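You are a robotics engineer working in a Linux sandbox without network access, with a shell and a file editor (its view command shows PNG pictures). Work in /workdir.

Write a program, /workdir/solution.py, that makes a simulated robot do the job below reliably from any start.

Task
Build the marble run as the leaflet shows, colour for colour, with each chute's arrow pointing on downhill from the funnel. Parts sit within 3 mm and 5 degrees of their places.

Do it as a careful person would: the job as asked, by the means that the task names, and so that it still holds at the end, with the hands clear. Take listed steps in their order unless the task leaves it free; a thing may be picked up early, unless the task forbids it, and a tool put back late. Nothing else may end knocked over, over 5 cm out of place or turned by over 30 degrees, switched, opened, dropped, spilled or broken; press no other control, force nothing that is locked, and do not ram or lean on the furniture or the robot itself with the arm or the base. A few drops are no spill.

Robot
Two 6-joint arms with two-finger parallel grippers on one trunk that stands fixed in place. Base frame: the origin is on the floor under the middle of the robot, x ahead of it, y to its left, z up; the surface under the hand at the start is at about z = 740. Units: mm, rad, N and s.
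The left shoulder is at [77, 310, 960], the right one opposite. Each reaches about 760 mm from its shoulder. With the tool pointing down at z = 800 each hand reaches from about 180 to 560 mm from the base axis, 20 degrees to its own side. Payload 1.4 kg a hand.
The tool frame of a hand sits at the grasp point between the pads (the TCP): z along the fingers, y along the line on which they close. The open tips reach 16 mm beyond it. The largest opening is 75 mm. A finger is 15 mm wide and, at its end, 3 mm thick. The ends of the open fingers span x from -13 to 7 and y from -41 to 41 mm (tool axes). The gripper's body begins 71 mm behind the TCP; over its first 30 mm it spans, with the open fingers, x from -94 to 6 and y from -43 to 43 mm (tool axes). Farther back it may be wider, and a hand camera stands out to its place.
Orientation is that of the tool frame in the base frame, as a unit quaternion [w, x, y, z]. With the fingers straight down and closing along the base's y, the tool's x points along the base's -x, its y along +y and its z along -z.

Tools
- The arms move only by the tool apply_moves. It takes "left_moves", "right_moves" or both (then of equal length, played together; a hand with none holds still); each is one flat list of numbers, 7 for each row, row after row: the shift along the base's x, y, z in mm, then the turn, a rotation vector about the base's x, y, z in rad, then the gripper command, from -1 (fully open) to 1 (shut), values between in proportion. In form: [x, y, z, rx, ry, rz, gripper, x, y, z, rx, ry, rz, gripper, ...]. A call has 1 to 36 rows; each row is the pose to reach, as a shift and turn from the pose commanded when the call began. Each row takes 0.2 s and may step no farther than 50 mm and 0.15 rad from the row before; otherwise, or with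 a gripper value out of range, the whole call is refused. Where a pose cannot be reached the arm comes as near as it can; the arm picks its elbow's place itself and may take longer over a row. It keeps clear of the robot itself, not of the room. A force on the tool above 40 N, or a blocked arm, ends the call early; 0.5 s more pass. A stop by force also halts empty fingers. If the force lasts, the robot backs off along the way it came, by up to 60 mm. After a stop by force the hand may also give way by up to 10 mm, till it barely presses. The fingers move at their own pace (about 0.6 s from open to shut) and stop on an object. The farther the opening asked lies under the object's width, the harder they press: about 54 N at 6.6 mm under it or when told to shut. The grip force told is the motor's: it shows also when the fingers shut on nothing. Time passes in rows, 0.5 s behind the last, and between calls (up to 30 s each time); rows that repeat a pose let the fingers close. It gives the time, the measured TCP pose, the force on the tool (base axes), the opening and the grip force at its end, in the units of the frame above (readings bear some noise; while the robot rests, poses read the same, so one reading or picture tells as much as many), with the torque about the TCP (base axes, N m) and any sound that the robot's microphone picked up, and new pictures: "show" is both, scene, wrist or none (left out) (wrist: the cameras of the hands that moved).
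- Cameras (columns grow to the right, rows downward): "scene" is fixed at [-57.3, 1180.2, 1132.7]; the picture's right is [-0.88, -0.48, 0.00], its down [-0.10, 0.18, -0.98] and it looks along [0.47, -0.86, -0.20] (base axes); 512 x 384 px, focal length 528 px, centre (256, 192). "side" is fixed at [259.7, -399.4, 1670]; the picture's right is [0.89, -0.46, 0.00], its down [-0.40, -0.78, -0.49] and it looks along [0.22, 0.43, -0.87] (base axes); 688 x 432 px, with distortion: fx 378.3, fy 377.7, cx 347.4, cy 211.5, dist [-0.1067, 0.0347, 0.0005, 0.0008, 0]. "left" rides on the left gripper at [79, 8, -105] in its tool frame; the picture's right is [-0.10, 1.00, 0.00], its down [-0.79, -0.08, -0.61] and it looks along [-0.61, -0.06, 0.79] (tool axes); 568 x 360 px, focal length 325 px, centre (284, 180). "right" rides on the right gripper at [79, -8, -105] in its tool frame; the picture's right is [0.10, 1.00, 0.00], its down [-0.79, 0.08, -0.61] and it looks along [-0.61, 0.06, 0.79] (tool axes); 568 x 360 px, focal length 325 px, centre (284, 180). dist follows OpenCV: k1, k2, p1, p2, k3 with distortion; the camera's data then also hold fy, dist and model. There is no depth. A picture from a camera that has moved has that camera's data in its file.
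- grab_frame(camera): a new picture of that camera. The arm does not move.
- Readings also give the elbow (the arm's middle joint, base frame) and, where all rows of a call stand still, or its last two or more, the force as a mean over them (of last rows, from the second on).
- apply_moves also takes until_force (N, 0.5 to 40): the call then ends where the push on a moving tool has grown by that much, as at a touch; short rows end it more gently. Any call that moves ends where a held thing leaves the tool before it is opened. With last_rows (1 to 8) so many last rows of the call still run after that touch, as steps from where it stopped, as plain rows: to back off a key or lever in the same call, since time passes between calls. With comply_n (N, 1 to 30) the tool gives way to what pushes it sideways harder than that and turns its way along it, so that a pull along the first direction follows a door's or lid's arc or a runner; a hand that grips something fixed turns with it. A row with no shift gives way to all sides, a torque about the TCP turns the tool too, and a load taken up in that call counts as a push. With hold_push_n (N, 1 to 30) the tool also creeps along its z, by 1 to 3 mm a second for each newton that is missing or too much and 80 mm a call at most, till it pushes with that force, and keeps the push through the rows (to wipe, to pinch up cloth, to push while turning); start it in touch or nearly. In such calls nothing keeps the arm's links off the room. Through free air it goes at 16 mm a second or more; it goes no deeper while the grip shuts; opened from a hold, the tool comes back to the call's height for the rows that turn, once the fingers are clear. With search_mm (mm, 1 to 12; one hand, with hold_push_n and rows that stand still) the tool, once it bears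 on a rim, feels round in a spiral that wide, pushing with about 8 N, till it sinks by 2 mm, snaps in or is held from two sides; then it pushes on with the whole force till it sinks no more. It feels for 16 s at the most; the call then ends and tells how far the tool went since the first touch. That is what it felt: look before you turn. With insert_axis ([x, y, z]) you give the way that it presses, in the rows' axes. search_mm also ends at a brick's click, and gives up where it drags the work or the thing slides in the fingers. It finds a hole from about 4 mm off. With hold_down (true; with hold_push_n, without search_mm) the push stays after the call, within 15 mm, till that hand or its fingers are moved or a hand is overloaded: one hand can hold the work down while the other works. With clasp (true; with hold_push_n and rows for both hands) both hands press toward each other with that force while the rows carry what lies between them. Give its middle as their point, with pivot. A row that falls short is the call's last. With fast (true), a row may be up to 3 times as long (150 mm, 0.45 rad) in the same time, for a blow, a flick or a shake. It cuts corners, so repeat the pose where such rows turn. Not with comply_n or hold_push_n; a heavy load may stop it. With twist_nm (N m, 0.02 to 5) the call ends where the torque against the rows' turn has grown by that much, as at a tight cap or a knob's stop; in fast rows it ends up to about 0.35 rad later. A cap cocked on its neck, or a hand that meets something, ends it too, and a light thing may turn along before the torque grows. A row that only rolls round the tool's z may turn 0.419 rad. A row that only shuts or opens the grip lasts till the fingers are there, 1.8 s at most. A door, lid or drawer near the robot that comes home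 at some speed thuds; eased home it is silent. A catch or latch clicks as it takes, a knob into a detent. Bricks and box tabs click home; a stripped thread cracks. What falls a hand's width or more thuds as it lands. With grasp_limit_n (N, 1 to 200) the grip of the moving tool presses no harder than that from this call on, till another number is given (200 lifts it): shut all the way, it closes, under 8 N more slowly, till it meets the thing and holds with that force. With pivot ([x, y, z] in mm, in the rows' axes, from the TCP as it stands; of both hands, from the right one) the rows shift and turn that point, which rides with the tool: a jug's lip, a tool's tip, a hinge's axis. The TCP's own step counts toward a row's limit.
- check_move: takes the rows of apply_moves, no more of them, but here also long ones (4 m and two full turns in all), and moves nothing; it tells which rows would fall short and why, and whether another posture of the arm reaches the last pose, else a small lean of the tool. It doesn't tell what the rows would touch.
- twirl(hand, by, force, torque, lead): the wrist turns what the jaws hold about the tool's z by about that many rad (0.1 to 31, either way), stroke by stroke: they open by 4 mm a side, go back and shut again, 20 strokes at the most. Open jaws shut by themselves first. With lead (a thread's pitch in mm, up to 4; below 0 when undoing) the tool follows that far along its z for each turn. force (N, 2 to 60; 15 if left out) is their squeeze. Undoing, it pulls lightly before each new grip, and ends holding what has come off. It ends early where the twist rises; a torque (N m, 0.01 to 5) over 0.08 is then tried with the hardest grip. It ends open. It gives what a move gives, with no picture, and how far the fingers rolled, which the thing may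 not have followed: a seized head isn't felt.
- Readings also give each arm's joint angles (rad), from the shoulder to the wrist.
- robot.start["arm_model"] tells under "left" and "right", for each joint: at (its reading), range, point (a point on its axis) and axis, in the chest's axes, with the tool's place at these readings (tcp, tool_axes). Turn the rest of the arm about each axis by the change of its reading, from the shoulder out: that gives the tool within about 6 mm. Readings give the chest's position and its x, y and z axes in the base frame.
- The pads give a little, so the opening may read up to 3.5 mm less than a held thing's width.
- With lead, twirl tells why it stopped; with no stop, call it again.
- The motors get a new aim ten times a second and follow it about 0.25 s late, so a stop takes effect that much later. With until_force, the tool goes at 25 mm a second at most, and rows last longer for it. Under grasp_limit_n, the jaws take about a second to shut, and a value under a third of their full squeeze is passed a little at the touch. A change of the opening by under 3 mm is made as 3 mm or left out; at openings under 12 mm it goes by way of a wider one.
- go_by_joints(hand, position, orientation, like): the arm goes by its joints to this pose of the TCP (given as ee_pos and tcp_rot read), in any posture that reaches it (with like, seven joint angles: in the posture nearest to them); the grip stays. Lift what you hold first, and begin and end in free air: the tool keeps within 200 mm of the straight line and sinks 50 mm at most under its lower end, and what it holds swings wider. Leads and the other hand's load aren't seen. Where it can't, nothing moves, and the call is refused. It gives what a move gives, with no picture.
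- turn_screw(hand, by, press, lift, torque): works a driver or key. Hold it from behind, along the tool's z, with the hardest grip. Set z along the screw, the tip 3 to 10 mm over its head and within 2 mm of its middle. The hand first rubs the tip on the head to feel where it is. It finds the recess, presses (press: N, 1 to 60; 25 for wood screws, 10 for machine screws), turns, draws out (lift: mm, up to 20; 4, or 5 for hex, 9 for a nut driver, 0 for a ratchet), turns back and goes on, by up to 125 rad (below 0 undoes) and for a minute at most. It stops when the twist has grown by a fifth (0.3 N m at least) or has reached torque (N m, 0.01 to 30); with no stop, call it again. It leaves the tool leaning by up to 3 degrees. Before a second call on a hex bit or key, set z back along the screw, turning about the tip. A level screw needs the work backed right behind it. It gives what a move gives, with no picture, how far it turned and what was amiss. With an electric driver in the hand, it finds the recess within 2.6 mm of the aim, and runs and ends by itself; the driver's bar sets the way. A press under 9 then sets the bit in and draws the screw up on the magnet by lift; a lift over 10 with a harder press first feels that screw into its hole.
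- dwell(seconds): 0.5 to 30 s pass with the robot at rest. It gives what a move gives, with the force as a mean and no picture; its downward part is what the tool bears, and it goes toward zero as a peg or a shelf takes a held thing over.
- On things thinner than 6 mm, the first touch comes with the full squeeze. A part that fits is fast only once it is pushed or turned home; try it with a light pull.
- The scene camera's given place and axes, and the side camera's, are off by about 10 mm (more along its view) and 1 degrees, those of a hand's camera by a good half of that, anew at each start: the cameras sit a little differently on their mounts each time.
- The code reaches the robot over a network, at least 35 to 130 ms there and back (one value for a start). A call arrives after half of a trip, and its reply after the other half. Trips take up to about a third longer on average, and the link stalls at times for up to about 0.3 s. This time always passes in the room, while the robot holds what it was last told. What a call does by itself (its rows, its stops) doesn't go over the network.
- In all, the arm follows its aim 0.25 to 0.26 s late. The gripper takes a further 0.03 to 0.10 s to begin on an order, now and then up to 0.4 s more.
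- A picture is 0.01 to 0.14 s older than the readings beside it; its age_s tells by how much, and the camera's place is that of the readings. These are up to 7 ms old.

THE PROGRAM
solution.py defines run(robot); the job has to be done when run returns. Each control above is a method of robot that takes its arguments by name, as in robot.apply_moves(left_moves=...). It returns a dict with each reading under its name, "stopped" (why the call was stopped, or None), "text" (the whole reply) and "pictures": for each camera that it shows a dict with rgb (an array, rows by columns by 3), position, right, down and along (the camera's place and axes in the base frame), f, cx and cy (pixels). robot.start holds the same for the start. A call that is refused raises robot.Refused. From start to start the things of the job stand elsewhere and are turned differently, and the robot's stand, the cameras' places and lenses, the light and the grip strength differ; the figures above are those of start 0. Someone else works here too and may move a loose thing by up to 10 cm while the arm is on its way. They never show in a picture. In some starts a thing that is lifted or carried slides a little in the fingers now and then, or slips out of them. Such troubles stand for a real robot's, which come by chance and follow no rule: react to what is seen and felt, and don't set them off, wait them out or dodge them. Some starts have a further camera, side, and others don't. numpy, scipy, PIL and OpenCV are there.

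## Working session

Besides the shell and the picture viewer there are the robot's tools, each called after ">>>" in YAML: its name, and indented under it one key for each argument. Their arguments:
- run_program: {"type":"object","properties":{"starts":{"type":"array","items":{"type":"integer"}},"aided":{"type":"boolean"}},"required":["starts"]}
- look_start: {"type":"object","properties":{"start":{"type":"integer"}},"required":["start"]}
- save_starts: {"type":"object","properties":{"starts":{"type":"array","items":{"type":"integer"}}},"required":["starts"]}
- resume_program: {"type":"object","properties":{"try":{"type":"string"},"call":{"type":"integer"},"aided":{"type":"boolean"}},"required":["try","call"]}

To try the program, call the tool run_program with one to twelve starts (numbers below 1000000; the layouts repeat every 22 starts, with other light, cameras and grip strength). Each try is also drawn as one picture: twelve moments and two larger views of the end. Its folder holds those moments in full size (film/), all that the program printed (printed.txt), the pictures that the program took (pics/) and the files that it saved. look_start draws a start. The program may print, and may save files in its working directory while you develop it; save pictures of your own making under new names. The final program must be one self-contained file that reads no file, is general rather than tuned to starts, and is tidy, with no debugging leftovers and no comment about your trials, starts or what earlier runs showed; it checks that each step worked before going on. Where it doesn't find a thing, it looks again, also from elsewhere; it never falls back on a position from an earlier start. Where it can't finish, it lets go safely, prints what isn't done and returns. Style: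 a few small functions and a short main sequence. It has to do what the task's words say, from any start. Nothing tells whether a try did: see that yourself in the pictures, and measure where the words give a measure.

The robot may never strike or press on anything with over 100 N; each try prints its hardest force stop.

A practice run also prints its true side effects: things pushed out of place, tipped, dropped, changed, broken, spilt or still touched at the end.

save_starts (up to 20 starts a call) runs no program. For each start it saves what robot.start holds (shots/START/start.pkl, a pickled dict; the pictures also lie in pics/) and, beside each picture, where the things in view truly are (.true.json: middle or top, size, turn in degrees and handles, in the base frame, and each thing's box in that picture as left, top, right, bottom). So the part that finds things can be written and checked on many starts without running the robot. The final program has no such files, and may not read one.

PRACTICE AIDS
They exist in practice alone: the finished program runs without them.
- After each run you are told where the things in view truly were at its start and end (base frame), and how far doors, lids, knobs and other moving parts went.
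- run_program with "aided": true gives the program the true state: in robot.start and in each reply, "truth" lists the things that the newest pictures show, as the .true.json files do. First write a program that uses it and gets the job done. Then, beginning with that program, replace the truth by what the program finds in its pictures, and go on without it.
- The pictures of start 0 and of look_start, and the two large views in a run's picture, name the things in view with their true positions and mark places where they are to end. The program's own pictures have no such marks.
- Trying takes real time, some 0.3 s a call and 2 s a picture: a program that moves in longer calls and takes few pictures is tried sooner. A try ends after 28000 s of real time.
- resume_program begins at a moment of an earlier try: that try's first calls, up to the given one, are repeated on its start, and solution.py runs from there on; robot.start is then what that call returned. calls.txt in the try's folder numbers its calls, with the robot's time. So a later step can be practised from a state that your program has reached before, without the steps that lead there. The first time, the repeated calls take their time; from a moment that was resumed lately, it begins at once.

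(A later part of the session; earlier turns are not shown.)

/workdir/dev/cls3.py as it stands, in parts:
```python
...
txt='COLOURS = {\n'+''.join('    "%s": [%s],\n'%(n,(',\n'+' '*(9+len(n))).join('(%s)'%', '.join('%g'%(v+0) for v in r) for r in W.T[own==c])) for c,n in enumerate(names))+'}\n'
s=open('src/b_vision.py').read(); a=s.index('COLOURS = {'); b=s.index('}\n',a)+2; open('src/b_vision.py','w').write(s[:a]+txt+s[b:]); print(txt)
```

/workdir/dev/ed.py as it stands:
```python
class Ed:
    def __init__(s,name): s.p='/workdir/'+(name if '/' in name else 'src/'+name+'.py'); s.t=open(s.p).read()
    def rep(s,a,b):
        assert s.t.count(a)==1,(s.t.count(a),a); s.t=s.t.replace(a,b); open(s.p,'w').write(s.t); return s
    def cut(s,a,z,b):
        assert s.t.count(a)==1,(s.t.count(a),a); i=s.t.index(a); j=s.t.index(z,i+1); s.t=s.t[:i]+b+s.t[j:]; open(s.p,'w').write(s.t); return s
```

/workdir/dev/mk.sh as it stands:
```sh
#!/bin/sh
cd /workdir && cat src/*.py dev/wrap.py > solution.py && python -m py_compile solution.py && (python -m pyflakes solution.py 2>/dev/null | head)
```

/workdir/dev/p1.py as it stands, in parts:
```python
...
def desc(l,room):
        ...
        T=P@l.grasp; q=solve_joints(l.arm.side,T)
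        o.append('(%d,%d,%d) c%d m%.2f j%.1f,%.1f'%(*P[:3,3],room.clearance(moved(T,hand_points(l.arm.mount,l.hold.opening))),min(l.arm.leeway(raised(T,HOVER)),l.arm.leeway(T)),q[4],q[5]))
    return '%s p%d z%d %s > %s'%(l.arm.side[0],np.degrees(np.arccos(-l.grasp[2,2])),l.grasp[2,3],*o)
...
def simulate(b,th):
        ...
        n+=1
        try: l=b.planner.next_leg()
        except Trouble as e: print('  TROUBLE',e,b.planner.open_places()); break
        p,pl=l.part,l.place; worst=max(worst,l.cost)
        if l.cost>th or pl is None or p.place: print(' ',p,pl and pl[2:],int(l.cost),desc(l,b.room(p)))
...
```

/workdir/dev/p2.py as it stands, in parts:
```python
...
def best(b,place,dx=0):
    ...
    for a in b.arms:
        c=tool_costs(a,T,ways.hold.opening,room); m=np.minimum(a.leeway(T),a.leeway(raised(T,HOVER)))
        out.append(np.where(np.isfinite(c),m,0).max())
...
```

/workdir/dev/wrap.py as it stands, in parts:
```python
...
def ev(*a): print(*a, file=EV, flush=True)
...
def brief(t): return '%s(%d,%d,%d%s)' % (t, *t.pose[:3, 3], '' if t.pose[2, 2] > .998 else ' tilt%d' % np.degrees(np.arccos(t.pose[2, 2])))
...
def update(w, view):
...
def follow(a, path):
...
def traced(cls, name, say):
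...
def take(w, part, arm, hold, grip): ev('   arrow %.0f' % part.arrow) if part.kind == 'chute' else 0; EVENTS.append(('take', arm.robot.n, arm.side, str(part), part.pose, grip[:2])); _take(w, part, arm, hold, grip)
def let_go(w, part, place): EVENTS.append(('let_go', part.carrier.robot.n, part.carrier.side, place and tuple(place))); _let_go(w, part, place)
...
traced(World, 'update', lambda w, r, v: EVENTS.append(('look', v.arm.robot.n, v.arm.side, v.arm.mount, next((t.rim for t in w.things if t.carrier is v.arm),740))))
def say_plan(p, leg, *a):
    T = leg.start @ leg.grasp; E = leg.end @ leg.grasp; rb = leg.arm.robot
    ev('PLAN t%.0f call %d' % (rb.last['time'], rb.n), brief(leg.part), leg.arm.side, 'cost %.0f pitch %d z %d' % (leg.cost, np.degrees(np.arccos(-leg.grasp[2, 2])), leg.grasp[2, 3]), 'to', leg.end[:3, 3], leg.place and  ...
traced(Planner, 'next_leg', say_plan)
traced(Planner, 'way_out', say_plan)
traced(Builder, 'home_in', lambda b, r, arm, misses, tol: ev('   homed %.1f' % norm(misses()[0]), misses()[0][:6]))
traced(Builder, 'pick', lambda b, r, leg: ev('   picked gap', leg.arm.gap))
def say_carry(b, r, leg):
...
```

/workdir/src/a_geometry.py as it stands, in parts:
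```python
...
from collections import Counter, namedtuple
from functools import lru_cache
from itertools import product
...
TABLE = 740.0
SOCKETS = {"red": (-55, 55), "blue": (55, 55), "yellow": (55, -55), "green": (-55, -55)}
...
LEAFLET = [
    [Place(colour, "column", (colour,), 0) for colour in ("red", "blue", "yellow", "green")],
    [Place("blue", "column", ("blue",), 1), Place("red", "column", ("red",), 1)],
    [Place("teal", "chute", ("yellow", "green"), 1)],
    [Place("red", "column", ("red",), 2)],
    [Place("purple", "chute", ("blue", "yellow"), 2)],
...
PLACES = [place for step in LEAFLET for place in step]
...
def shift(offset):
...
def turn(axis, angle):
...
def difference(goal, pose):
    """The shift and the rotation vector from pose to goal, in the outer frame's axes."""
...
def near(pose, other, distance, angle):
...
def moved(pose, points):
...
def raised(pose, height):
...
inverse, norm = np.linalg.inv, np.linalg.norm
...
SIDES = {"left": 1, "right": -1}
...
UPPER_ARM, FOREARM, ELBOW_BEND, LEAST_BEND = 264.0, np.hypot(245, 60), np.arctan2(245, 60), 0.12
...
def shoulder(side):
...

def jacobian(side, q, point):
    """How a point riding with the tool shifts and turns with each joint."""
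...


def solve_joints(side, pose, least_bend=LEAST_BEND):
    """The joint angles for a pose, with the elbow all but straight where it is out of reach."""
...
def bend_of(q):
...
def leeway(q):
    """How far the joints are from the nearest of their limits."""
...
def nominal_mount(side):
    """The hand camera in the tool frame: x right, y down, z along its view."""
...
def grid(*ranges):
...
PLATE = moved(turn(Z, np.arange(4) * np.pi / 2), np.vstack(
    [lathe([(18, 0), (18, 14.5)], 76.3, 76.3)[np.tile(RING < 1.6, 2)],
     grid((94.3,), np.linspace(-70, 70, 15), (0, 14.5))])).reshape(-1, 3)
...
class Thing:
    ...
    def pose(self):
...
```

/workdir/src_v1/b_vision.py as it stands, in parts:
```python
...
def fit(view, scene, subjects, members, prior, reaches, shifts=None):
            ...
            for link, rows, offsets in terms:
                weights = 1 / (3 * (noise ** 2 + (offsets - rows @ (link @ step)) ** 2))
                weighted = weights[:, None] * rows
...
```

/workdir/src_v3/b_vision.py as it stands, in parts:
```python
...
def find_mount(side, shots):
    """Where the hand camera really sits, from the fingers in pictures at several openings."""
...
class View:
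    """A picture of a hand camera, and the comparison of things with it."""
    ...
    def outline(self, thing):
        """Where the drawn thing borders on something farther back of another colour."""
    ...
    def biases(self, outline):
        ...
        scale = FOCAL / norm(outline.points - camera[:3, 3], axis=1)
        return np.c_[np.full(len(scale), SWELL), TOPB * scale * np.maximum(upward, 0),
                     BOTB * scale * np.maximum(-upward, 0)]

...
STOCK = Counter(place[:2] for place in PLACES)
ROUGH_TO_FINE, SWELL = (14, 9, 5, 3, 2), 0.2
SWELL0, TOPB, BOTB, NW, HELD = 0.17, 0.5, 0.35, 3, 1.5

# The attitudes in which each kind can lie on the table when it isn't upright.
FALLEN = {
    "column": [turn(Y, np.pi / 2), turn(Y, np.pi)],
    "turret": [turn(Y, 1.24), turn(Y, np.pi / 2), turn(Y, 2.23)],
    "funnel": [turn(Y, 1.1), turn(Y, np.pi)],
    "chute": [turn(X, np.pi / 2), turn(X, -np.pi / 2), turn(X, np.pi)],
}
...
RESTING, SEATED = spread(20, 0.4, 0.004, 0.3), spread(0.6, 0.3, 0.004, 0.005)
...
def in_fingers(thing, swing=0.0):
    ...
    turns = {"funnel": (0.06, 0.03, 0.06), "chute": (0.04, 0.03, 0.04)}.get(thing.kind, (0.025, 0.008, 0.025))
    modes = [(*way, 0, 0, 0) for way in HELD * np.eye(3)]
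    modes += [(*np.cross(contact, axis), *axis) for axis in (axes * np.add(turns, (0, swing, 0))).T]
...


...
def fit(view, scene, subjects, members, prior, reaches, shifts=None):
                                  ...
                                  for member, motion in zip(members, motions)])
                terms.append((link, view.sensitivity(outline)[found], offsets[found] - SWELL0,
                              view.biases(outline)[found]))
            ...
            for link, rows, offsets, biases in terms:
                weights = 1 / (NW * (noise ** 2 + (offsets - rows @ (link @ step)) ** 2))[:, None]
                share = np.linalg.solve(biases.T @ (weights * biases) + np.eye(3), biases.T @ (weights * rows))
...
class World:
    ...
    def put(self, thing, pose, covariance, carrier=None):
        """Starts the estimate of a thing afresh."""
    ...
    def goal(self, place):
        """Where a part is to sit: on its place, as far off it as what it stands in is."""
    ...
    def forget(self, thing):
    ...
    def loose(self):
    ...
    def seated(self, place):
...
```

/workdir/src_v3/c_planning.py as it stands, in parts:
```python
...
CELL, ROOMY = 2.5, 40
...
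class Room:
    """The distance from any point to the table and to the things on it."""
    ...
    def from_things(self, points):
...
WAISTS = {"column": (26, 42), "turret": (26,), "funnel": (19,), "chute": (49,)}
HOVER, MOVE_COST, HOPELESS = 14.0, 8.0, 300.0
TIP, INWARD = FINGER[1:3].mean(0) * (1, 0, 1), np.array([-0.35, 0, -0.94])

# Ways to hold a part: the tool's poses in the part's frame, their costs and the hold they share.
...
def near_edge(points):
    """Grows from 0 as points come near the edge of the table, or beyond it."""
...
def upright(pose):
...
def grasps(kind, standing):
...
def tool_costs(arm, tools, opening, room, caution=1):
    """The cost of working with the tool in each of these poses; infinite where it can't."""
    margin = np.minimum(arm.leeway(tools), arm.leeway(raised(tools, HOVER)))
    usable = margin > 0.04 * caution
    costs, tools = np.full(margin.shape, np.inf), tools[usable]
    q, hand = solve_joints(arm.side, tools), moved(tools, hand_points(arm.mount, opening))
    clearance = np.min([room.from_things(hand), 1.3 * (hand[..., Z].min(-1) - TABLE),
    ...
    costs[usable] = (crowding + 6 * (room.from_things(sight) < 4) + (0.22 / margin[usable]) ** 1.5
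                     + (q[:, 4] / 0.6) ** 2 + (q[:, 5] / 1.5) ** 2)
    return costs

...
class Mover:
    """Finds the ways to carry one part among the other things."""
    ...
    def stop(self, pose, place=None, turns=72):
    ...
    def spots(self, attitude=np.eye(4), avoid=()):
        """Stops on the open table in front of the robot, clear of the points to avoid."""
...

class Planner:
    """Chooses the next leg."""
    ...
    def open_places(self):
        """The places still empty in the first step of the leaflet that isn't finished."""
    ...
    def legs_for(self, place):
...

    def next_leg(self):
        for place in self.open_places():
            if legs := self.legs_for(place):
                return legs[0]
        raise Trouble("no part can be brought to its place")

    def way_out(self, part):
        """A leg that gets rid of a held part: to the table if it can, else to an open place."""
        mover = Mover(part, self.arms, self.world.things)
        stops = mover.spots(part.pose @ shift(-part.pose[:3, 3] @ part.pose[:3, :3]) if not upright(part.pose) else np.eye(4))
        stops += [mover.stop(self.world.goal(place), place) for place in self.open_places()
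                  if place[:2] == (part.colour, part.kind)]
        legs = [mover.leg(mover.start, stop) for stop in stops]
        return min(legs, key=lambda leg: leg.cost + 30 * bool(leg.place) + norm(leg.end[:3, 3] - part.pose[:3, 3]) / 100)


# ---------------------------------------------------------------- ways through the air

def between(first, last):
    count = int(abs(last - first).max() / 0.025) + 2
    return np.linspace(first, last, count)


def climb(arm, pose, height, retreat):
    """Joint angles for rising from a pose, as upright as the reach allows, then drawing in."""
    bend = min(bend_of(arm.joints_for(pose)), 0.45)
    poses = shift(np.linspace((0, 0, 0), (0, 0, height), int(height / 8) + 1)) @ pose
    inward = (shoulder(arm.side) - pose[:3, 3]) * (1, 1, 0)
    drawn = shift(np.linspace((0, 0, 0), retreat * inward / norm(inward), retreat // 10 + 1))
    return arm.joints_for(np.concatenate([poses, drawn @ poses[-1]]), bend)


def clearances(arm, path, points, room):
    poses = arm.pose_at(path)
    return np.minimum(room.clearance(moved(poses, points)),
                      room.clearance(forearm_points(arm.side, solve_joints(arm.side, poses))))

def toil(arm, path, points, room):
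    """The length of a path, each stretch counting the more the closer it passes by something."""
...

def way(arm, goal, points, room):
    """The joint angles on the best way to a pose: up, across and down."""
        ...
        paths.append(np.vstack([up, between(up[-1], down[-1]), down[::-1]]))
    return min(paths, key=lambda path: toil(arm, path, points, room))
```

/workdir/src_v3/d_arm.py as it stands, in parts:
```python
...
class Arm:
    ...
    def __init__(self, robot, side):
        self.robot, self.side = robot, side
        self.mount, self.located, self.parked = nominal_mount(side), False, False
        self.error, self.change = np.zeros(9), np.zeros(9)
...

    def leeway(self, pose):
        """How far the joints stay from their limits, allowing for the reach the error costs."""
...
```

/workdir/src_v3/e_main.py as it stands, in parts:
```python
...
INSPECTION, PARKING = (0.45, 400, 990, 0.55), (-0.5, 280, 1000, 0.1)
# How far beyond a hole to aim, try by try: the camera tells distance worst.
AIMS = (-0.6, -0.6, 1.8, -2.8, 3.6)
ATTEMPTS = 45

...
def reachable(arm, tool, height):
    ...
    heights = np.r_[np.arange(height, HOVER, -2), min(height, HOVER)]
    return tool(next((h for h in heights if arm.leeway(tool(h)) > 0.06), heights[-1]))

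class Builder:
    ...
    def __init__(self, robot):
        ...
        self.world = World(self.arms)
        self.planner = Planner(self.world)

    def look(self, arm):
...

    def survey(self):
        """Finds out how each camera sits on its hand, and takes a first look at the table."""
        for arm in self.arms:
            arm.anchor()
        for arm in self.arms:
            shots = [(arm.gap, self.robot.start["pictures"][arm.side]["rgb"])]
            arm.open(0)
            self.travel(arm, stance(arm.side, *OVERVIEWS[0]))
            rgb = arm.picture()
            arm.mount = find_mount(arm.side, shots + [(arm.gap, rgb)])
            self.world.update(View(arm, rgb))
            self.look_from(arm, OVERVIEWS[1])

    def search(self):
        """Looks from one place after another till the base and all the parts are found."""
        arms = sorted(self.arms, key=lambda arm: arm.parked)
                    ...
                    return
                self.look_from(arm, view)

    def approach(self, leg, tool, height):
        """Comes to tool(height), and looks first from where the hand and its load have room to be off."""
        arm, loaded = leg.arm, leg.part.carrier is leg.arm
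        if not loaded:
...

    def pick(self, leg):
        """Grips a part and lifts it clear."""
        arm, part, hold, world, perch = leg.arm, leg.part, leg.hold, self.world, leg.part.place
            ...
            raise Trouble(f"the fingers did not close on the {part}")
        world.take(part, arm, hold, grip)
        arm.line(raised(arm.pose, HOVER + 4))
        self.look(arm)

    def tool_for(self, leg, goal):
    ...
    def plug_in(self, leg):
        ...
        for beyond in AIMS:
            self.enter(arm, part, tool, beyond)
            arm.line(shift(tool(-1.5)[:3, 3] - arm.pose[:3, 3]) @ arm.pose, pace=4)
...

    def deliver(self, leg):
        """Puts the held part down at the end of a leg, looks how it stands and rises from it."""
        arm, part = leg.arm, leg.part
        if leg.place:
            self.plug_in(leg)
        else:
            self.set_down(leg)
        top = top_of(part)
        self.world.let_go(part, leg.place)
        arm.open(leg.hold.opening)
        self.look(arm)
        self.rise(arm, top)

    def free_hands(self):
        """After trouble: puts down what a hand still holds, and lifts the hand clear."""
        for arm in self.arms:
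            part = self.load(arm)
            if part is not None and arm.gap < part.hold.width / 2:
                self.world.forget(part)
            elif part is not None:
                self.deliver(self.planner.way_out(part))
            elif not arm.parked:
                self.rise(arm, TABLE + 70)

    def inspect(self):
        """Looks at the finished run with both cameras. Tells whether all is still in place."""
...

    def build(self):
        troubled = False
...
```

```bash
cd /workdir; cat > tmp/e1.py <<'EOF'
import sys; sys.path.insert(0,'dev')
from ed import Ed
b=Ed('b_vision')
b.rep('''ROUGH_TO_FINE, SWELL = (14, 9, 5, 3, 2), 0.2
SWELL0, TOPB, BOTB, NW, HELD = 0.17, 0.5, 0.35, 3, 1.5
''','''# How far, in pixels, edges are sought in the rounds of a fit, and how much blur swells an outline.
ROUGH_TO_FINE, SWELL = (14, 9, 5, 3, 2), 0.17
''')
b.rep('''np.c_[np.full(len(scale), SWELL), TOPB * scale * np.maximum(upward, 0),
                     BOTB * scale * np.maximum(-upward, 0)]''','''np.c_[np.full(len(scale), 0.2), 0.5 * scale * np.maximum(upward, 0),
                     0.35 * scale * np.maximum(-upward, 0)]''')
b.rep('in HELD * np.eye(3)','in 1.5 * np.eye(3)').rep('- SWELL0,','- SWELL,').rep('1 / (NW * (noise','1 / (3 * (noise')

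c=Ed('c_planning')
c.rep('''    margin = np.minimum(arm.leeway(tools), arm.leeway(raised(tools, HOVER)))
    usable = margin > 0.04 * caution
    costs, tools = np.full(margin.shape, np.inf), tools[usable]
''','''    margin, reach = np.minimum(arm.margins(tools), arm.margins(raised(tools, HOVER)))
    usable = margin > 0.04 * caution
    costs, tools = np.full(margin.shape, np.inf), tools[usable]
''')
c.rep('''                     + (q[:, 4] / 0.6) ** 2 + (q[:, 5] / 1.5) ** 2)''','''                     + np.minimum((0.43 / reach[usable]) ** 4, 60) + (q[:, 4] / 0.6) ** 2
                     + (q[:, 5] / 1.5) ** 2)''')
c.rep('''class Planner:''','''def strain(base):
    """How far the farthest tower stands from the shoulder nearer to it."""
    towers = moved(base, [(*at, 0) for at in SOCKETS.values()])[:, :2]
    return np.min([norm(towers - shoulder(side)[:2], axis=1) for side in SIDES], 0).max()


def towed(base, hitch, pull):
    """The base's pose when one tower is pulled along: the opposite one trails behind it."""
    before = 2 * (hitch - base[:3, 3])
    angle = np.angle(complex(*(before + pull)[:2]) / complex(*before[:2]))
    return shift(hitch + pull * (1, 1, 0)) @ turn(Z, angle) @ shift(-hitch) @ base


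class Planner:''')
c.cut('''    def next_leg(self):''','''# ---------------------------------------------------------------- ways through the air''','''    def next_leg(self):
        routes = (self.legs_for(place) for place in self.open_places())
        return next((legs[0] for legs in routes if legs), None)

    def towing(self):
        """A leg that pulls a far base a little nearer by a column that has nothing on it."""
        things, base, options = self.world.things, self.world.base.pose, []
        heights = Counter(tower for thing in things if thing.place for tower in thing.place.towers)
        handles = [thing for thing in things if thing.place and heights[thing.place.towers[0]] == 1]
        room = Room(self.world.loose())
        for part in handles if strain(base) > EASY_REACH else ():
            mover = Mover(part, self.arms, things)
            leg = mover.leg(mover.start, mover.start)
            for pull in grid(range(-60, 1, 10), range(-40, 41, 10), (0,)):
                poses = np.array([towed(base, leg.start[:3, 3], share * pull) for share in (0.5, 1)])
                gain, end = strain(base) - strain(poses[-1]), shift(pull) @ leg.start
                if gain > 15 and near(poses[-1], base, LONGEST_TOW, 0.25):
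                    cost = leg.cost + tool_costs(leg.arm, (end @ leg.grasp)[None], leg.hold.opening, mover.room)[0]
                    if cost < HOPELESS and room.from_things(moved(poses, PLATE)).min() >= 12:
                        options.append(leg._replace(cost=cost + 0.1 * norm(pull) - gain, end=end))
        return min(options, key=lambda leg: leg.cost, default=None)

    def way_out(self, part):
        """A leg that gets rid of a held part: upright to the table if it can, else as it may."""
        mover = Mover(part, self.arms, self.world.things)
        stops = [mover.stop(self.world.goal(place), place) for place in self.open_places()
                 if place[:2] == (part.colour, part.kind)]
        stops += mover.spots() + mover.spots(FALLEN[part.kind][0])
        legs = (mover.leg(mover.start, stop) for stop in stops)
        return mover.best([leg._replace(cost=leg.cost + norm((leg.end - part.pose)[:3, 3]) / 100
                                        + 30 * bool(leg.place) + 60 * (not upright(leg.end)))]
                          for leg in legs)[0]


''')
c.rep('HOVER, MOVE_COST, HOPELESS = 14.0, 8.0, 300.0\n','HOVER, MOVE_COST, HOPELESS = 14.0, 8.0, 300.0\nEASY_REACH, LONGEST_TOW = 628.0, 40.0\n')
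c.cut('def toil(','def way(','''def toil(arm, path, points, room, loaded):
    """The length of a path, each stretch counting the more the closer it passes by something."""
    poses = arm.pose_at(path)
    steps = norm(np.diff(poses[:, :3, 3], axis=0), axis=1) + 60 * norm(np.diff(path, axis=0), axis=1)
    low = moved(poses, points)[..., Z].min(-1) < TABLE + 72
    close = (ROOMY / np.clip(clearances(arm, path, points, room), 0.5, ROOMY)) ** 3
    return steps @ (1 + 6 * low + close + 3 * loaded * near_edge(poses[:, :3, 3]))[1:]


''')
c.rep('def way(arm, goal, points, room):','def way(arm, goal, points, room, loaded):').rep('toil(arm, path, points, room))','toil(arm, path, points, room, loaded))')

d=Ed('d_arm')
d.cut('    def leeway(self, pose):','    def jacobian','''    def margins(self, pose):
        """How far all joints stay from their limits, and how far the elbow from being straight."""
        real, read = solve_joints(self.side, pose), self.readings_at(pose)
        lost = 1.8 * np.maximum(bend_of(real) ** 2 - bend_of(read) ** 2, 0)
        reach = np.minimum(bend_of(real) - lost, bend_of(read)) - LEAST_BEND
        return np.min([leeway(real), leeway(read), reach], 0), reach

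''')

e=Ed('e_main')
e.rep('arm.leeway(tool(h)) > 0.06','arm.margins(tool(h))[0] > 0.06')
e.rep('way(arm, goal, points, room)','way(arm, goal, points, room, load is not None)')
e.rep('''# How far beyond a hole to aim, try by try: the camera tells distance worst.
AIMS = (-0.6, -0.6, 1.8, -2.8, 3.6)
ATTEMPTS = 45''','''# How far beyond a hole to aim, try by try. The camera tells distance worst, and a foot that bears
# on a rim slides outward; a socket gives way less than a tower does.
AIMS, SOCKET_AIM = (-1.0, -2.4, 1.0, -3.8, 2.8), -1.5
ATTEMPTS, FAILURES_IN_A_ROW = 50, 7''')
e.rep('self.enter(arm, part, tool, beyond)','self.enter(arm, part, tool, beyond + (0 if leg.place.storey else SOCKET_AIM))')
e.rep('''        self.planner = Planner(self.world)
''','''        self.planner, self.base_pulled = Planner(self.world), False
''')
e.rep('''                self.look_from(arm, view)

    def approach''','''                self.look_from(arm, view)
        if self.world.base is None:
            raise Trouble("the base is not to be seen")

    def approach''')
e.rep('''    def pick(self, leg):
        """Grips a part and lifts it clear."""''','''    def seize(self, leg):
        """Closes the fingers on a part. Returns the point of it that lies between the pads."""''')
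e.rep('''        world.take(part, arm, hold, grip)
        arm.line(raised(arm.pose, HOVER + 4))
        self.look(arm)
''','''        return grip

    def pick(self, leg):
        """Grips a part and lifts it clear."""
        self.world.take(leg.part, leg.arm, leg.hold, self.seize(leg))
        leg.arm.line(raised(leg.arm.pose, HOVER + 4))
        self.look(leg.arm)

    def tow(self, leg):
        """Pulls the base along by a column that stands in it, and watches it follow."""
        arm, base = leg.arm, self.world.base
        self.seize(leg)
        start, self.base_pulled = arm.pose, True
        for pull in np.linspace(0, leg.end - leg.start, 4)[1:, :3, 3]:
            before = arm.pose
            arm.line(shift(pull) @ start, pace=5)
            self.world.put(base, towed(base.pose, leg.part.pose[:3, 3], (arm.pose - before)[:3, 3]), RESTING)
            self.look(arm)
        self.release(leg)

    def release(self, leg):
        """Opens the fingers, looks how the part stands and rises from it."""
        top = top_of(leg.part)
        leg.arm.open(leg.hold.opening)
        self.look(leg.arm)
        self.rise(leg.arm, top)
''')
e.cut('    def deliver(self, leg):','    def inspect','''    def deliver(self, leg):
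        """Puts the held part down at the end of a leg."""
        if leg.place:
            self.plug_in(leg)
        else:
            self.set_down(leg)
        self.world.let_go(leg.part, leg.place)
        self.release(leg)

    def free_hands(self):
        """After trouble: puts down what a hand still holds, and lifts the hand clear."""
        for arm in self.arms:
            part = self.load(arm)
            if part is not None and arm.gap < part.hold.width / 2:
                self.world.forget(part)
            elif part is not None:
                self.deliver(self.planner.way_out(part))
            elif not arm.parked:
                if arm.grip == 1 and arm.gap > 2:
                    arm.open(min(arm.gap + 20, 75))
                self.rise(arm, TABLE + 70)

''')
i=e.t.index('    def build(self):')
e.t=e.t[:i]+'''    def advance(self):
        """Takes the next step. A far base is pulled nearer before the first chute covers its columns."""
        planner = self.planner
        due = planner.open_places() == LEAFLET[2] and not self.base_pulled
        if due and (leg := planner.towing()):
            self.tow(leg)
        elif leg := planner.next_leg():
            self.pick(leg)
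            self.deliver(leg)
        elif leg := planner.towing():
            self.tow(leg)
        else:
            raise Trouble("no part can be brought to its place")

    def build(self):
        failures = 0
        for _ in range(ATTEMPTS):
            try:
                if failures:
                    self.free_hands()
                if failures > 1 or not all(arm.calibrated for arm in self.arms):
                    self.survey()
                self.search()
                if not self.planner.open_places() and self.inspect():
                    return
                self.advance()
                failures = 0
            except (Trouble, self.robot.Refused) as trouble:
                print("Trouble:", trouble)
                failures += 1
                if failures == FAILURES_IN_A_ROW:
                    return

    def withdraw(self):
        """Leaves the hands empty, open and clear of the table."""
        for _ in range(3):
            with suppress(Trouble, self.robot.Refused):
                if any(arm.grip == 1 and arm.gap > 2 or self.load(arm) for arm in self.arms):
                    self.free_hands()
                for arm in self.arms:
                    self.park(arm)
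                break
        for arm in self.arms:
            with suppress(Trouble, self.robot.Refused):
                arm.open(75)


def run(robot):
    builder = Builder(robot)
    builder.build()
    builder.withdraw()
    for place in PLACES:
        if not builder.world.seated(place):
            print(f"Not done: the {place.colour} {place.kind} on the {' and '.join(place.towers)} tower")
'''
e.cut('    def survey(self):','    def search','''    def survey(self):
        """Takes a look at the whole table; at first also at how each camera sits on its hand."""
        for arm in self.arms:
            arm.anchor()
        for arm in self.arms:
            arm.open(0)
            self.travel(arm, stance(arm.side, *OVERVIEWS[0]))
            rgb, start = arm.picture(), self.robot.start
            if not arm.calibrated:
                first = start[f"{arm.side}_finger_gap"], start["pictures"][arm.side]["rgb"]
                arm.mount, arm.calibrated = find_mount(arm.side, [first, (arm.gap, rgb)]), True
            self.world.update(View(arm, rgb))
            self.look_from(arm, OVERVIEWS[1])

''')
d.rep("self.mount, self.located, self.parked = nominal_mount(side), False, False","self.mount, self.calibrated, self.located, self.parked = nominal_mount(side), False, False, False")
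Ed('a_geometry').rep('from functools','from contextlib import suppress\nfrom functools')
w=Ed('dev/wrap.py')
w.rep("""def say_plan(p, leg, *a):
""","""def say_plan(p, leg, *a):
    if leg is None: return
""").rep("leg.arm.leeway(T), leg.arm.leeway(E)","leg.arm.margins(T)[0], leg.arm.margins(E)[0]")
w.rep("traced(Planner, 'way_out', say_plan)","""traced(Planner, 'way_out', say_plan)
traced(Planner, 'towing', say_plan)
traced(Builder, 'tow', lambda b, r, leg: ev('   TOWED', brief(b.world.base), 'yaw %.0f strain %.0f' % (np.degrees(np.arctan2(*b.world.base.pose[[1, 0], 0])), strain(b.world.base.pose))))""")
for f in ('dev/p1.py','dev/p2.py'):
    t=open(f).read()
    import re
    t=t.replace('min(l.arm.leeway(raised(T,HOVER)),l.arm.leeway(T))','min(l.arm.margins(raised(T,HOVER))[0],l.arm.margins(T)[0])').replace('np.minimum(a.leeway(T),a.leeway(raised(T,HOVER)))','np.minimum(a.margins(T)[0],a.margins(raised(T,HOVER))[0])')
    t=t.replace('''        try: l=b.planner.next_leg()
        except Trouble as e: print('  TROUBLE',e,b.planner.open_places()); break
''','''        l=None
        if b.planner.open_places()==LEAFLET[2] and not b.base_pulled: l=b.planner.towing()
        tow=l is not None
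        if not tow:
            l=b.planner.next_leg()
            if l is None: l=b.planner.towing(); tow=True
        if l is None: print('  TROUBLE',b.planner.open_places()); break
        if tow:
            B=towed(w.base.pose,l.start[:3,3],(l.end-l.start)[:3,3]); d=difference(B,w.base.pose); b.base_pulled=True
            print('  TOW',l.part,(l.end-l.start)[:2,3],d[:2],'%.0fdeg strain %d>%d'%(np.degrees(d[5]),strain(w.base.pose),strain(B)),desc(l,b.room(l.part))); w.put(w.base,B,RESTING); continue
''')
    open(f,'w').write(t)
EOF
python tmp/e1.py && sh dev/mk.sh; export OPENBLAS_NUM_THREADS=1; (TH=16 ERR=-4 python dev/p1.py 9 13 6 21 > tmp/a.txt 2>&1 & TH=16 ERR=0 python dev/p1.py 9 14 18 0 > tmp/b.txt 2>&1; wait); cut -c1-170 tmp/a.txt tmp/b.txt
```

```text
== layout 9
  blue column (('blue',), 0) 16 r p64 z56 (463,1,740) c12 m0.62 j0.0,0.0 > (679,0,760) c32 m0.35 j-0.0,-0.0
  blue column (('blue',), 1) 17 l p66 z56 (535,358,740) c6 m0.59 j0.5,0.2 > (679,0,808) c26 m0.37 j-0.0,-0.0
  TOW yellow column [-40. -10.] [-35.8 -15.6] -5deg strain 688>642 l p45 z50 (570,11,760) c27 m0.64 j-0.0,-0.0 > (530,1,760) c26 m0.84 j0.0,0.0
  teal chute None 11 r p36 z53 (616,-198,740) c31 m0.51 j-0.2,-0.3 > (490,-300,740) c24 m0.86 j0.5,0.8
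  red column None 21 r p66 z56 (716,-87,740) c6 m0.31 j-0.3,-0.1 > (490,210,740) c6 m0.67 j-0.1,-0.0
  orange chute (('red', 'blue'), 3) 18 l p54 z57 (614,265,740) c27 m0.86 j-0.4,-0.3 > (649,33,904) c36 m0.27 j-0.0,-0.0
  pink turret (('blue',), 4) 35 r p58 z35 (738,-221,740) c7 m0.23 j0.0,0.0 > (638,-20,952) c18 m0.27 j-0.0,-0.0
  legs 17 time 17.1
== layout 13
  TOW yellow column [-50.   0.] [-38.4 -11.2] -12deg strain 676>628 r p45 z50 (571,-42,760) c27 m0.72 j0.0,0.0 > (521,-42,760) c35 m0.98 j-0.0,-0.0
  teal chute None 13 r p27 z53 (585,-261,740) c24 m0.48 j-0.2,-0.5 > (460,-390,740) c37 m0.59 j0.5,1.3
  red column (('red',), 2) 18 r p66 z56 (712,-142,740) c6 m0.48 j0.0,0.0 > (640,57,856) c14 m0.37 j-0.2,-0.1
  legs 16 time 11.7
== layout 6
  teal chute None 9 r p45 z52 (619,-173,740) c26 m0.70 j-0.1,-0.1 > (490,-330,740) c37 m0.75 j0.0,0.0
  blue column (('blue',), 0) 16 l p62 z57 (415,319,740) c18 m0.18 j-0.2,-0.1 > (658,-20,760) c20 m0.39 j-0.0,-0.0
  TOW yellow column [-40.   0.] [-37.4  -6.3] -5deg strain 672>644 l p45 z50 (555,17,760) c27 m0.75 j-0.0,-0.0 > (515,17,760) c30 m0.95 j0.0,0.0
  teal chute (('yellow', 'green'), 1) 19 r p45 z42 (490,-330,740) c11 m0.31 j-0.8,-1.7 > (538,66,808) c20 m0.56 j0.6,0.6
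  red column (('red',), 2) 66 r p68 z61 (749,-110,740) c6 m0.18 j-0.0,-0.0 > (661,70,856) c21 m0.23 j0.1,0.0
  orange chute None 9 l p36 z53 (615,269,740) c37 m0.58 j-0.1,-0.1 > (460,240,740) c37 m0.81 j0.1,0.1
  TROUBLE [Place(colour='pink', kind='turret', towers=('yellow',), storey=3)]
  legs 17 time 25.3
== layout 21
  TOW green column [-40.  10.] [-36.3  15.3] 5deg strain 633>611 l p38 z51 (523,29,760) c27 m0.79 j0.0,0.1 > (483,39,760) c36 m1.01 j0.1,0.1
  teal chute None 11 r p36 z53 (607,-254,740) c36 m0.58 j-0.3,-0.5 > (490,-360,740) c35 m0.77 j0.4,0.6
  red column (('red',), 2) 19 r p66 z56 (731,-120,740) c6 m0.30 j-0.1,-0.0 > (591,64,856) c25 m0.68 j-0.0,-0.0
  pink turret (('yellow',), 3) 77 r p58 z35 (744,-191,740) c7 m0.13 j0.0,0.0 > (508,-67,904) c19 m1.01 j0.0,0.0
  legs 16 time 17.1
== layout 9
  TOW yellow column [-40. -10.] [-35.8 -15.6] -5deg strain 688>642 l p38 z51 (570,11,760) c27 m0.86 j-0.0,-0.0 > (530,1,760) c28 m1.08 j0.0,0.0
  teal chute None 10 r p27 z43 (616,-198,740) c27 m0.55 j-0.3,-0.7 > (490,-330,740) c26 m0.90 j0.4,1.0
  red column (('red',), 2) 18 r p66 z56 (716,-87,740) c6 m0.76 j0.3,0.1 > (659,87,856) c19 m0.34 j0.3,0.1
  legs 16 time 12.6
== layout 14
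  red column (('red',), 0) 17 r p66 z56 (722,-105,740) c6 m0.65 j-0.5,-0.2 > (649,127,760) c13 m0.41 j0.0,0.0
  TOW green column [-30.  20.] [-30.6  19. ] -1deg strain 679>644 l p31 z51 (543,96,760) c27 m1.10 j-0.0,-0.0 > (513,116,760) c36 m1.22 j-0.0,-0.0
  teal chute None 11 r p36 z43 (633,-198,740) c23 m0.64 j-0.5,-0.8 > (520,-300,740) c27 m0.97 j0.5,0.9
  legs 16 time 9.6
== layout 18
  TOW yellow column [-50.  10.] [-37.5  -3.8] -14deg strain 658>619 r p31 z51 (552,-42,760) c27 m0.87 j0.0,0.0 > (502,-32,760) c34 m1.15 j-0.0,-0.0
  teal chute None 10 r p27 z53 (608,-175,740) c33 m0.72 j-0.2,-0.4 > (490,-330,740) c24 m0.95 j0.4,0.8
  legs 16 time 7.7
== layout 0
  TOW yellow column [-40.   0.] [-33.7  -8.6] -8deg strain 630>590 r p31 z51 (514,-7,760) c27 m0.99 j0.0,0.0 > (474,-7,760) c30 m1.18 j-0.0,-0.0
  teal chute None 10 r p27 z53 (619,-158,740) c32 m0.57 j-0.2,-0.4 > (520,-330,740) c37 m0.87 j0.4,0.8
  legs 16 time 7.8
```

```bash
cd /workdir; grep -h '^errors' runs/0{1[6-9],2}*/ev.txt | cut -c1-150; export OPENBLAS_NUM_THREADS=1; cat > dev/p3.py <<'EOF'
"""reach margins at the far parts, by layout and wrist error"""
import sys; sys.path.insert(0,'dev')
from p1 import *
for s in range(22):
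    rows={}
    for err in (-6,-4,-2,0):
        b=builder(s,err); room=Room([])
        for i,t in enumerate(b.world.loose()):
            if min(norm((t.pose[:3,3]-shoulder(h))[:2]) for h in SIDES)<640: continue
            ways=grasps(t.kind,True); T=(t.pose@turn(Z,np.arange(72)*np.pi/36 if t.kind!='chute' else np.zeros(1)))[:,None]@ways.tools; out=0
            for a in b.arms:
                c=tool_costs(a,T,ways.hold.opening,room); m=np.minimum(a.margins(T),a.margins(raised(T,HOVER)))[0]
                out=max(out,np.where(np.isfinite(c),m,0).max())
            rows.setdefault('%s(%d)'%(t.kind[:3],min(norm((t.pose[:3,3]-shoulder(h))[:2]) for h in SIDES)),[]).append(out)
    print(s,' | '.join(k+' '+' '.join('%.2f'%x for x in v) for k,v in rows.items()),flush=True)
EOF
python dev/p3.py
```

```text
errors [-2.2 -9.7 -0.9 -0.1 -0.  -0.1 -0.3  1.3 -2.5] [ 2.1 -2.9 -1.3 -0.  -0.3 -0.2  0.6 -0.6 -2.3] 14
errors [11.8  0.4  0.1 -0.1  0.2 -0.1  1.3 -0.4  3.5] [ 2.6  6.5 -3.7 -0.3 -0.5 -0.2  2.7 -1.3  1.1] 14
errors [ 3.9  7.  -1.   0.  -0.1 -0.1  0.3 -2.1  3.3] [-9.5  6.7 -1.7 -0.2 -0.4 -0.2 -0.1 -1.2  0. ] 13
errors [22.8 -8.3 -6.5 -0.   0.1  0.2  4.7  1.  -2.5] [ 3.  -1.3  2.  -0.1 -0.2 -0.1  1.3 -0.9 -2.7] 14
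errors [ 16.5 -11.5  -5.3   0.   -0.1  -0.    3.9   1.5  -3.9] [14.9 -4.5 -0.5  0.1 -0.2  0.   3.4  1.5  2.8] 15
errors [ -6.5 -13.4  -0.3  -0.3  -0.1  -0.2  -1.5   3.4  -2.3] [ 3.2 -1.9 -1.9 -0.2 -0.4 -0.2  1.8  0.4 -1.5] 14
errors [ 0.7 -6.3  0.1 -0.2 -0.  -0.1 -0.2  1.3 -2.7] [ 0.7  1.9 -0.7 -0.2 -0.2 -0.1  0.5 -0.7 -2.4] 14
errors [13.  -2.7 -3.4 -0.  -0.1 -0.   2.2 -0.8  0.7] [19.7  0.5 -4.  -0.3 -0.2 -0.   5.5 -1.3 -3.6] 15
errors [11.7 -1.1 -3.5 -0.1 -0.1 -0.   2.3 -0.9  0.3] [17.6  1.7 -3.6 -0.3 -0.2 -0.   5.6 -1.3 -3.7] 15
errors [22.4 -8.8 -5.3 -0.1  0.1  0.1  4.6  1.2 -2.5] [ 2.7 -1.8  2.  -0.1 -0.2 -0.1  1.3 -0.7 -2.6] 14
errors [15.   0.3 -1.8 -0.2 -0.1 -0.1  3.3 -0.1 -0.4] [-17.9   7.5   3.   -0.3  -0.2  -0.2  -3.5  -0.4   1.4] 15
errors [-14.1  -2.2  -0.1   0.1  -0.3  -0.3  -2.6   0.6   1. ] [12.1  1.  -0.8 -0.1 -0.1 -0.   3.1  1.3  0.2] 15
errors [12.1 -3.1 -2.   0.1 -0.1 -0.   3.4 -0.3  0. ] [-16.9   1.5   3.9   0.   -0.3  -0.3  -3.5  -0.4   1.9] 14
errors [ -9.6 -13.5   1.   -0.3  -0.   -0.2  -1.5   3.5  -2. ] [ 4.2 -3.6 -2.  -0.1 -0.5 -0.2  1.8  0.4 -1.4] 14
errors [ 8.7 -8.7 -2.   0.2 -0.1 -0.   2.2  0.4 -0.3] [10.3 -4.8 -1.4 -0.  -0.3 -0.1  2.4  0.6 -0.6] 15
errors [-0.3 -0.9 -1.  -0.3 -0.  -0.1 -0.4  0.3  2. ] [-11.9  -4.   -1.1  -0.3  -0.6  -0.3  -0.1   1.3  -0.2] 15
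0 col(662) 0.36 0.60 0.84 0.95 | fun(653) 0.41 0.66 0.91 1.00 | tur(686) 0.00 0.19 0.43 0.67
1 col(700) 0.08 0.31 0.55 0.78 | fun(671) 0.30 0.54 0.79 0.94 | tur(680) 0.00 0.25 0.49 0.73
2 col(657) 0.39 0.63 0.87 0.97 | tur(691) 0.00 0.14 0.38 0.62
3 col(719) 0.00 0.15 0.38 0.60 | fun(663) 0.35 0.60 0.85 0.96 | tur(646) 0.27 0.51 0.76 0.93
4 tur(668) 0.11 0.35 0.60 0.84
5 fun(656) 0.40 0.65 0.90 0.99
6 col(714) 0.00 0.18 0.41 0.65 | fun(640) 0.48 0.74 0.97 1.04 | tur(719) 0.00 0.00 0.00 0.20
7 col(659) 0.38 0.62 0.86 0.96 | fun(651) 0.42 0.67 0.93 1.00 | tur(701) 0.00 0.00 0.26 0.50
8 col(744) 0.00 0.00 0.00 0.24 | fun(667) 0.33 0.57 0.82 0.95 | tur(716) 0.00 0.00 0.04 0.28
9 col(689) 0.17 0.41 0.64 0.85 | fun(649) 0.43 0.68 0.93 1.01 | tur(682) 0.00 0.23 0.47 0.71
10 col(656) 0.39 0.63 0.87 0.97 | fun(660) 0.37 0.62 0.87 0.97 | tur(648) 0.25 0.50 0.74 0.92
11 col(662) 0.37 0.60 0.84 0.95 | fun(650) 0.43 0.68 0.93 1.01 | tur(656) 0.20 0.44 0.69 0.90
12 col(671) 0.30 0.54 0.78 0.92 | fun(685) 0.22 0.46 0.70 0.89 | tur(674) 0.06 0.30 0.54 0.78
13 col(670) 0.29 0.53 0.77 0.92
14 col(690) 0.16 0.40 0.64 0.85 | fun(668) 0.32 0.57 0.82 0.95 | tur(690) 0.00 0.15 0.39 0.63
15 col(651) 0.40 0.65 0.90 0.99
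16 col(707) 0.00 0.25 0.48 0.72 | fun(647) 0.44 0.69 0.93 1.02
17 col(652) 0.41 0.65 0.90 0.98 | fun(701) 0.08 0.32 0.57 0.81 | tur(644) 0.28 0.53 0.78 0.94
18 col(645) 0.45 0.70 0.93 1.01 | fun(678) 0.26 0.50 0.75 0.91
19 col(677) 0.25 0.49 0.73 0.90 | fun(642) 0.47 0.73 0.96 1.03
20 col(673) 0.29 0.52 0.76 0.91 | fun(713) 0.00 0.22 0.46 0.70 | tur(652) 0.23 0.47 0.72 0.91
21 col(694) 0.12 0.36 0.60 0.83 | fun(655) 0.40 0.65 0.90 0.99 | tur(692) 0.00 0.13 0.37 0.61
```

```bash
cd /workdir; cat > tmp/e1.py <<'EOF'
import sys; sys.path.insert(0,'dev')
from ed import Ed
c=Ed('c_planning')
c.rep('{24: 0, 36: 0.3, 46: 2, 51: 6}','{24: 0, 36: 0.3, 46: 2, 51: 6, 54: 30}').rep('{15: 0, 20: 0.7, 23: 3}','{15: 0, 20: 0.7, 23: 3, 26: 30}')
EOF
python tmp/e1.py && sh dev/mk.sh; export OPENBLAS_NUM_THREADS=1; sed -i 's/for s in range(22)/for s in (6,7,8,21)/' dev/p3.py; python dev/p3.py
```

```text
6 col(714) 0.00 0.24 0.47 0.70 | fun(640) 0.48 0.74 0.97 1.04 | tur(719) 0.00 0.00 0.10 0.33
7 col(659) 0.41 0.65 0.89 0.97 | fun(651) 0.42 0.67 0.93 1.00 | tur(701) 0.00 0.10 0.34 0.58
8 col(744) 0.00 0.00 0.12 0.34 | fun(667) 0.33 0.57 0.82 0.95 | tur(716) 0.00 0.00 0.16 0.39
21 col(694) 0.17 0.40 0.64 0.85 | fun(655) 0.40 0.65 0.90 0.99 | tur(692) 0.00 0.20 0.44 0.68
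```

>>> run_program:
  starts: [9,8,13]
  aided: true

```text
start 9: the program ran to its end; ended at 791 s after 449 calls; force stops 0; side effects: none; picture: runs/023_start9/film.png
truly, at the start (base frame, mm): marble run base middle [631.0, 60.0, 755.0], turned -96.0 degrees; red column middle [470.0, 214.0, 769.0], turned -69.0 degrees; red column middle [716.0, -87.0, 769.0], turned -82.0 degrees; red column middle [471.0, 356.0, 769.0], turned -105.0 degrees; blue column middle [463.0, 1.0, 769.0], turned -88.0 degrees; blue column middle [535.0, 358.0, 769.0], turned -72.0 degrees; yellow column middle [400.0, -250.0, 769.0], turned -74.0 degrees; green column middle [539.0, 232.0, 769.0], turned -96.0 degrees; orange chute middle [614.0, 265.0, 769.0], turned -101.0 degrees; purple chute middle [535.0, -205.0, 769.0], turned 77.0 degrees; teal chute middle [616.0, -198.0, 769.0], turned -85.0 degrees; yellow funnel middle [708.0, 256.0, 768.0], turned -92.0 degrees; pink turret middle [406.0, -86.0, 768.0], turned -74.0 degrees; pink turret middle [540.0, 290.0, 768.0], turned -90.0 degrees; pink turret middle [738.0, -221.0, 768.0], turned -77.0 degrees
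truly, at the end (base frame, mm): marble run base middle [605.0, 48.0, 755.0], turned -99.0 degrees; red column middle [667.0, 94.0, 837.0], turned -76.0 degrees; red column middle [667.0, 94.0, 885.0], turned -77.0 degrees; red column middle [668.0, 93.0, 789.0], turned -124.0 degrees; blue column middle [650.0, -15.0, 789.0], turned -93.0 degrees; blue column middle [651.0, -14.0, 837.0], turned -109.0 degrees; yellow column middle [542.0, 3.0, 789.0], turned -56.0 degrees; green column middle [560.0, 112.0, 789.0], turned -111.0 degrees; orange chute middle [659.0, 40.0, 933.0], turned -98.0 degrees; purple chute middle [596.0, -5.0, 885.0], turned 170.0 degrees; teal chute middle [551.0, 58.0, 837.0], turned 81.0 degrees; yellow funnel middle [667.0, 95.0, 980.0], turned -110.0 degrees; pink turret middle [542.0, 4.0, 932.0], turned -61.0 degrees; pink turret middle [560.0, 112.0, 884.0], turned -104.0 degrees; pink turret middle [651.0, -14.0, 980.0], turned -64.0 degrees
Trouble: the green column is not where it was
calls 449 robot time 791.0 real 524 cpu 77

start 8: the program ran to its end; ended at 785 s after 421 calls; force stops 0; side effects: none; picture: runs/023_start8/film.png
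truly, at the start (base frame, mm): marble run base middle [590.0, 24.0, 755.0], turned -89.0 degrees; red column middle [472.0, 232.0, 769.0], turned -67.0 degrees; red column middle [750.0, -21.0, 769.0], turned -117.0 degrees; red column middle [514.0, 379.0, 769.0], turned -119.0 degrees; blue column middle [407.0, -39.0, 769.0], turned -58.0 degrees; blue column middle [439.0, 325.0, 769.0], turned -106.0 degrees; yellow column middle [403.0, -139.0, 769.0], turned -82.0 degrees; green column middle [532.0, 171.0, 769.0], turned -87.0 degrees; orange chute middle [602.0, 274.0, 769.0], turned -91.0 degrees; purple chute middle [550.0, -200.0, 769.0], turned 92.0 degrees; teal chute middle [617.0, -174.0, 769.0], turned -99.0 degrees; yellow funnel middle [721.0, 204.0, 768.0], turned -101.0 degrees; pink turret middle [482.0, -169.0, 768.0], turned -101.0 degrees; pink turret middle [525.0, 314.0, 768.0], turned -104.0 degrees; pink turret middle [764.0, -168.0, 768.0], turned -91.0 degrees
truly, at the end (base frame, mm): marble run base middle [560.0, 28.0, 755.0], turned -99.0 degrees; red column middle [623.0, 74.0, 837.0], turned -89.0 degrees; red column middle [623.0, 73.0, 789.0], turned -135.0 degrees; red column middle [514.0, 379.0, 769.0], turned -119.0 degrees; blue column middle [606.0, -35.0, 837.0], turned -78.0 degrees; blue column middle [606.0, -35.0, 789.0], turned -146.0 degrees; yellow column middle [497.0, -18.0, 789.0], turned -79.0 degrees; green column middle [580.0, -3.0, 762.0], turned -80.0 degrees; orange chute middle [602.0, 274.0, 769.0], turned -91.0 degrees; purple chute middle [550.0, -200.0, 769.0], turned 92.0 degrees; teal chute middle [436.0, 163.0, 769.0], turned 91.0 degrees; yellow funnel middle [721.0, 204.0, 768.0], turned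 -101.0 degrees; pink turret middle [482.0, -169.0, 768.0], turned -101.0 degrees; pink turret middle [525.0, 314.0, 768.0], turned -104.0 degrees; pink turret middle [764.0, -168.0, 768.0], turned -91.0 degrees
Trouble: the teal chute does not go down
Trouble: no part can be brought to its place
Trouble: no part can be brought to its place
Trouble: no part can be brought to its place
Trouble: no part can be brought to its place
Trouble: no part can be brought to its place
Trouble: no part can be brought to its place
Not done: the green column on the green tower
Not done: the teal chute on the yellow and green tower
Not done: the red column on the red tower
Not done: the purple chute on the blue and yellow tower
Not done: the orange chute on the red and blue tower
Not done: the pink turret on the blue tower
Not done: the pink turret on the green tower
Not done: the pink turret on the yellow tower
Not done: the yellow funnel on the red tower
calls 421 robot time 785.2 real 475 cpu 97

start 13: the program ran to its end; ended at 811 s after 461 calls; force stops 0; side effects: none; picture: runs/023_start13/film.png
truly, at the start (base frame, mm): marble run base middle [619.0, 19.0, 755.0], turned -83.0 degrees; red column middle [428.0, 185.0, 769.0], turned -92.0 degrees; red column middle [712.0, -142.0, 769.0], turned -120.0 degrees; red column middle [462.0, 304.0, 769.0], turned -101.0 degrees; blue column middle [410.0, -69.0, 769.0], turned -91.0 degrees; blue column middle [440.0, 249.0, 769.0], turned -91.0 degrees; yellow column middle [455.0, -359.0, 769.0], turned -120.0 degrees; green column middle [426.0, 107.0, 769.0], turned -78.0 degrees; orange chute middle [601.0, 261.0, 769.0], turned -93.0 degrees; purple chute middle [522.0, -253.0, 769.0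], turned 92.0 degrees; teal chute middle [585.0, -261.0, 769.0], turned -90.0 degrees; yellow funnel middle [683.0, 231.0, 768.0], turned -93.0 degrees; pink turret middle [444.0, -280.0, 768.0], turned -88.0 degrees; pink turret middle [498.0, 207.0, 768.0], turned -83.0 degrees; pink turret middle [690.0, -277.0, 768.0], turned -62.0 degrees
truly, at the end (base frame, mm): marble run base middle [586.0, 14.0, 755.0], turned -91.0 degrees; red column middle [642.0, 68.0, 885.0], turned -92.0 degrees; red column middle [641.0, 68.0, 789.0], turned -97.0 degrees; red column middle [641.0, 68.0, 837.0], turned -127.0 degrees; blue column middle [640.0, -42.0, 789.0], turned -98.0 degrees; blue column middle [640.0, -41.0, 837.0], turned -128.0 degrees; yellow column middle [529.0, -41.0, 789.0], turned -86.0 degrees; green column middle [532.0, 69.0, 789.0], turned -88.0 degrees; orange chute middle [641.0, 13.0, 933.0], turned -91.0 degrees; purple chute middle [585.0, -42.0, 885.0], turned 180.0 degrees; teal chute middle [531.0, 14.0, 837.0], turned 89.0 degrees; yellow funnel middle [642.0, 68.0, 980.0], turned -104.0 degrees; pink turret middle [531.0, -42.0, 932.0], turned -71.0 degrees; pink turret middle [533.0, 69.0, 884.0], turned -96.0 degrees; pink turret middle [641.0, -42.0, 980.0], turned -42.0 degrees
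Trouble: the teal chute is not where it was
calls 461 robot time 810.9 real 532 cpu 73
```

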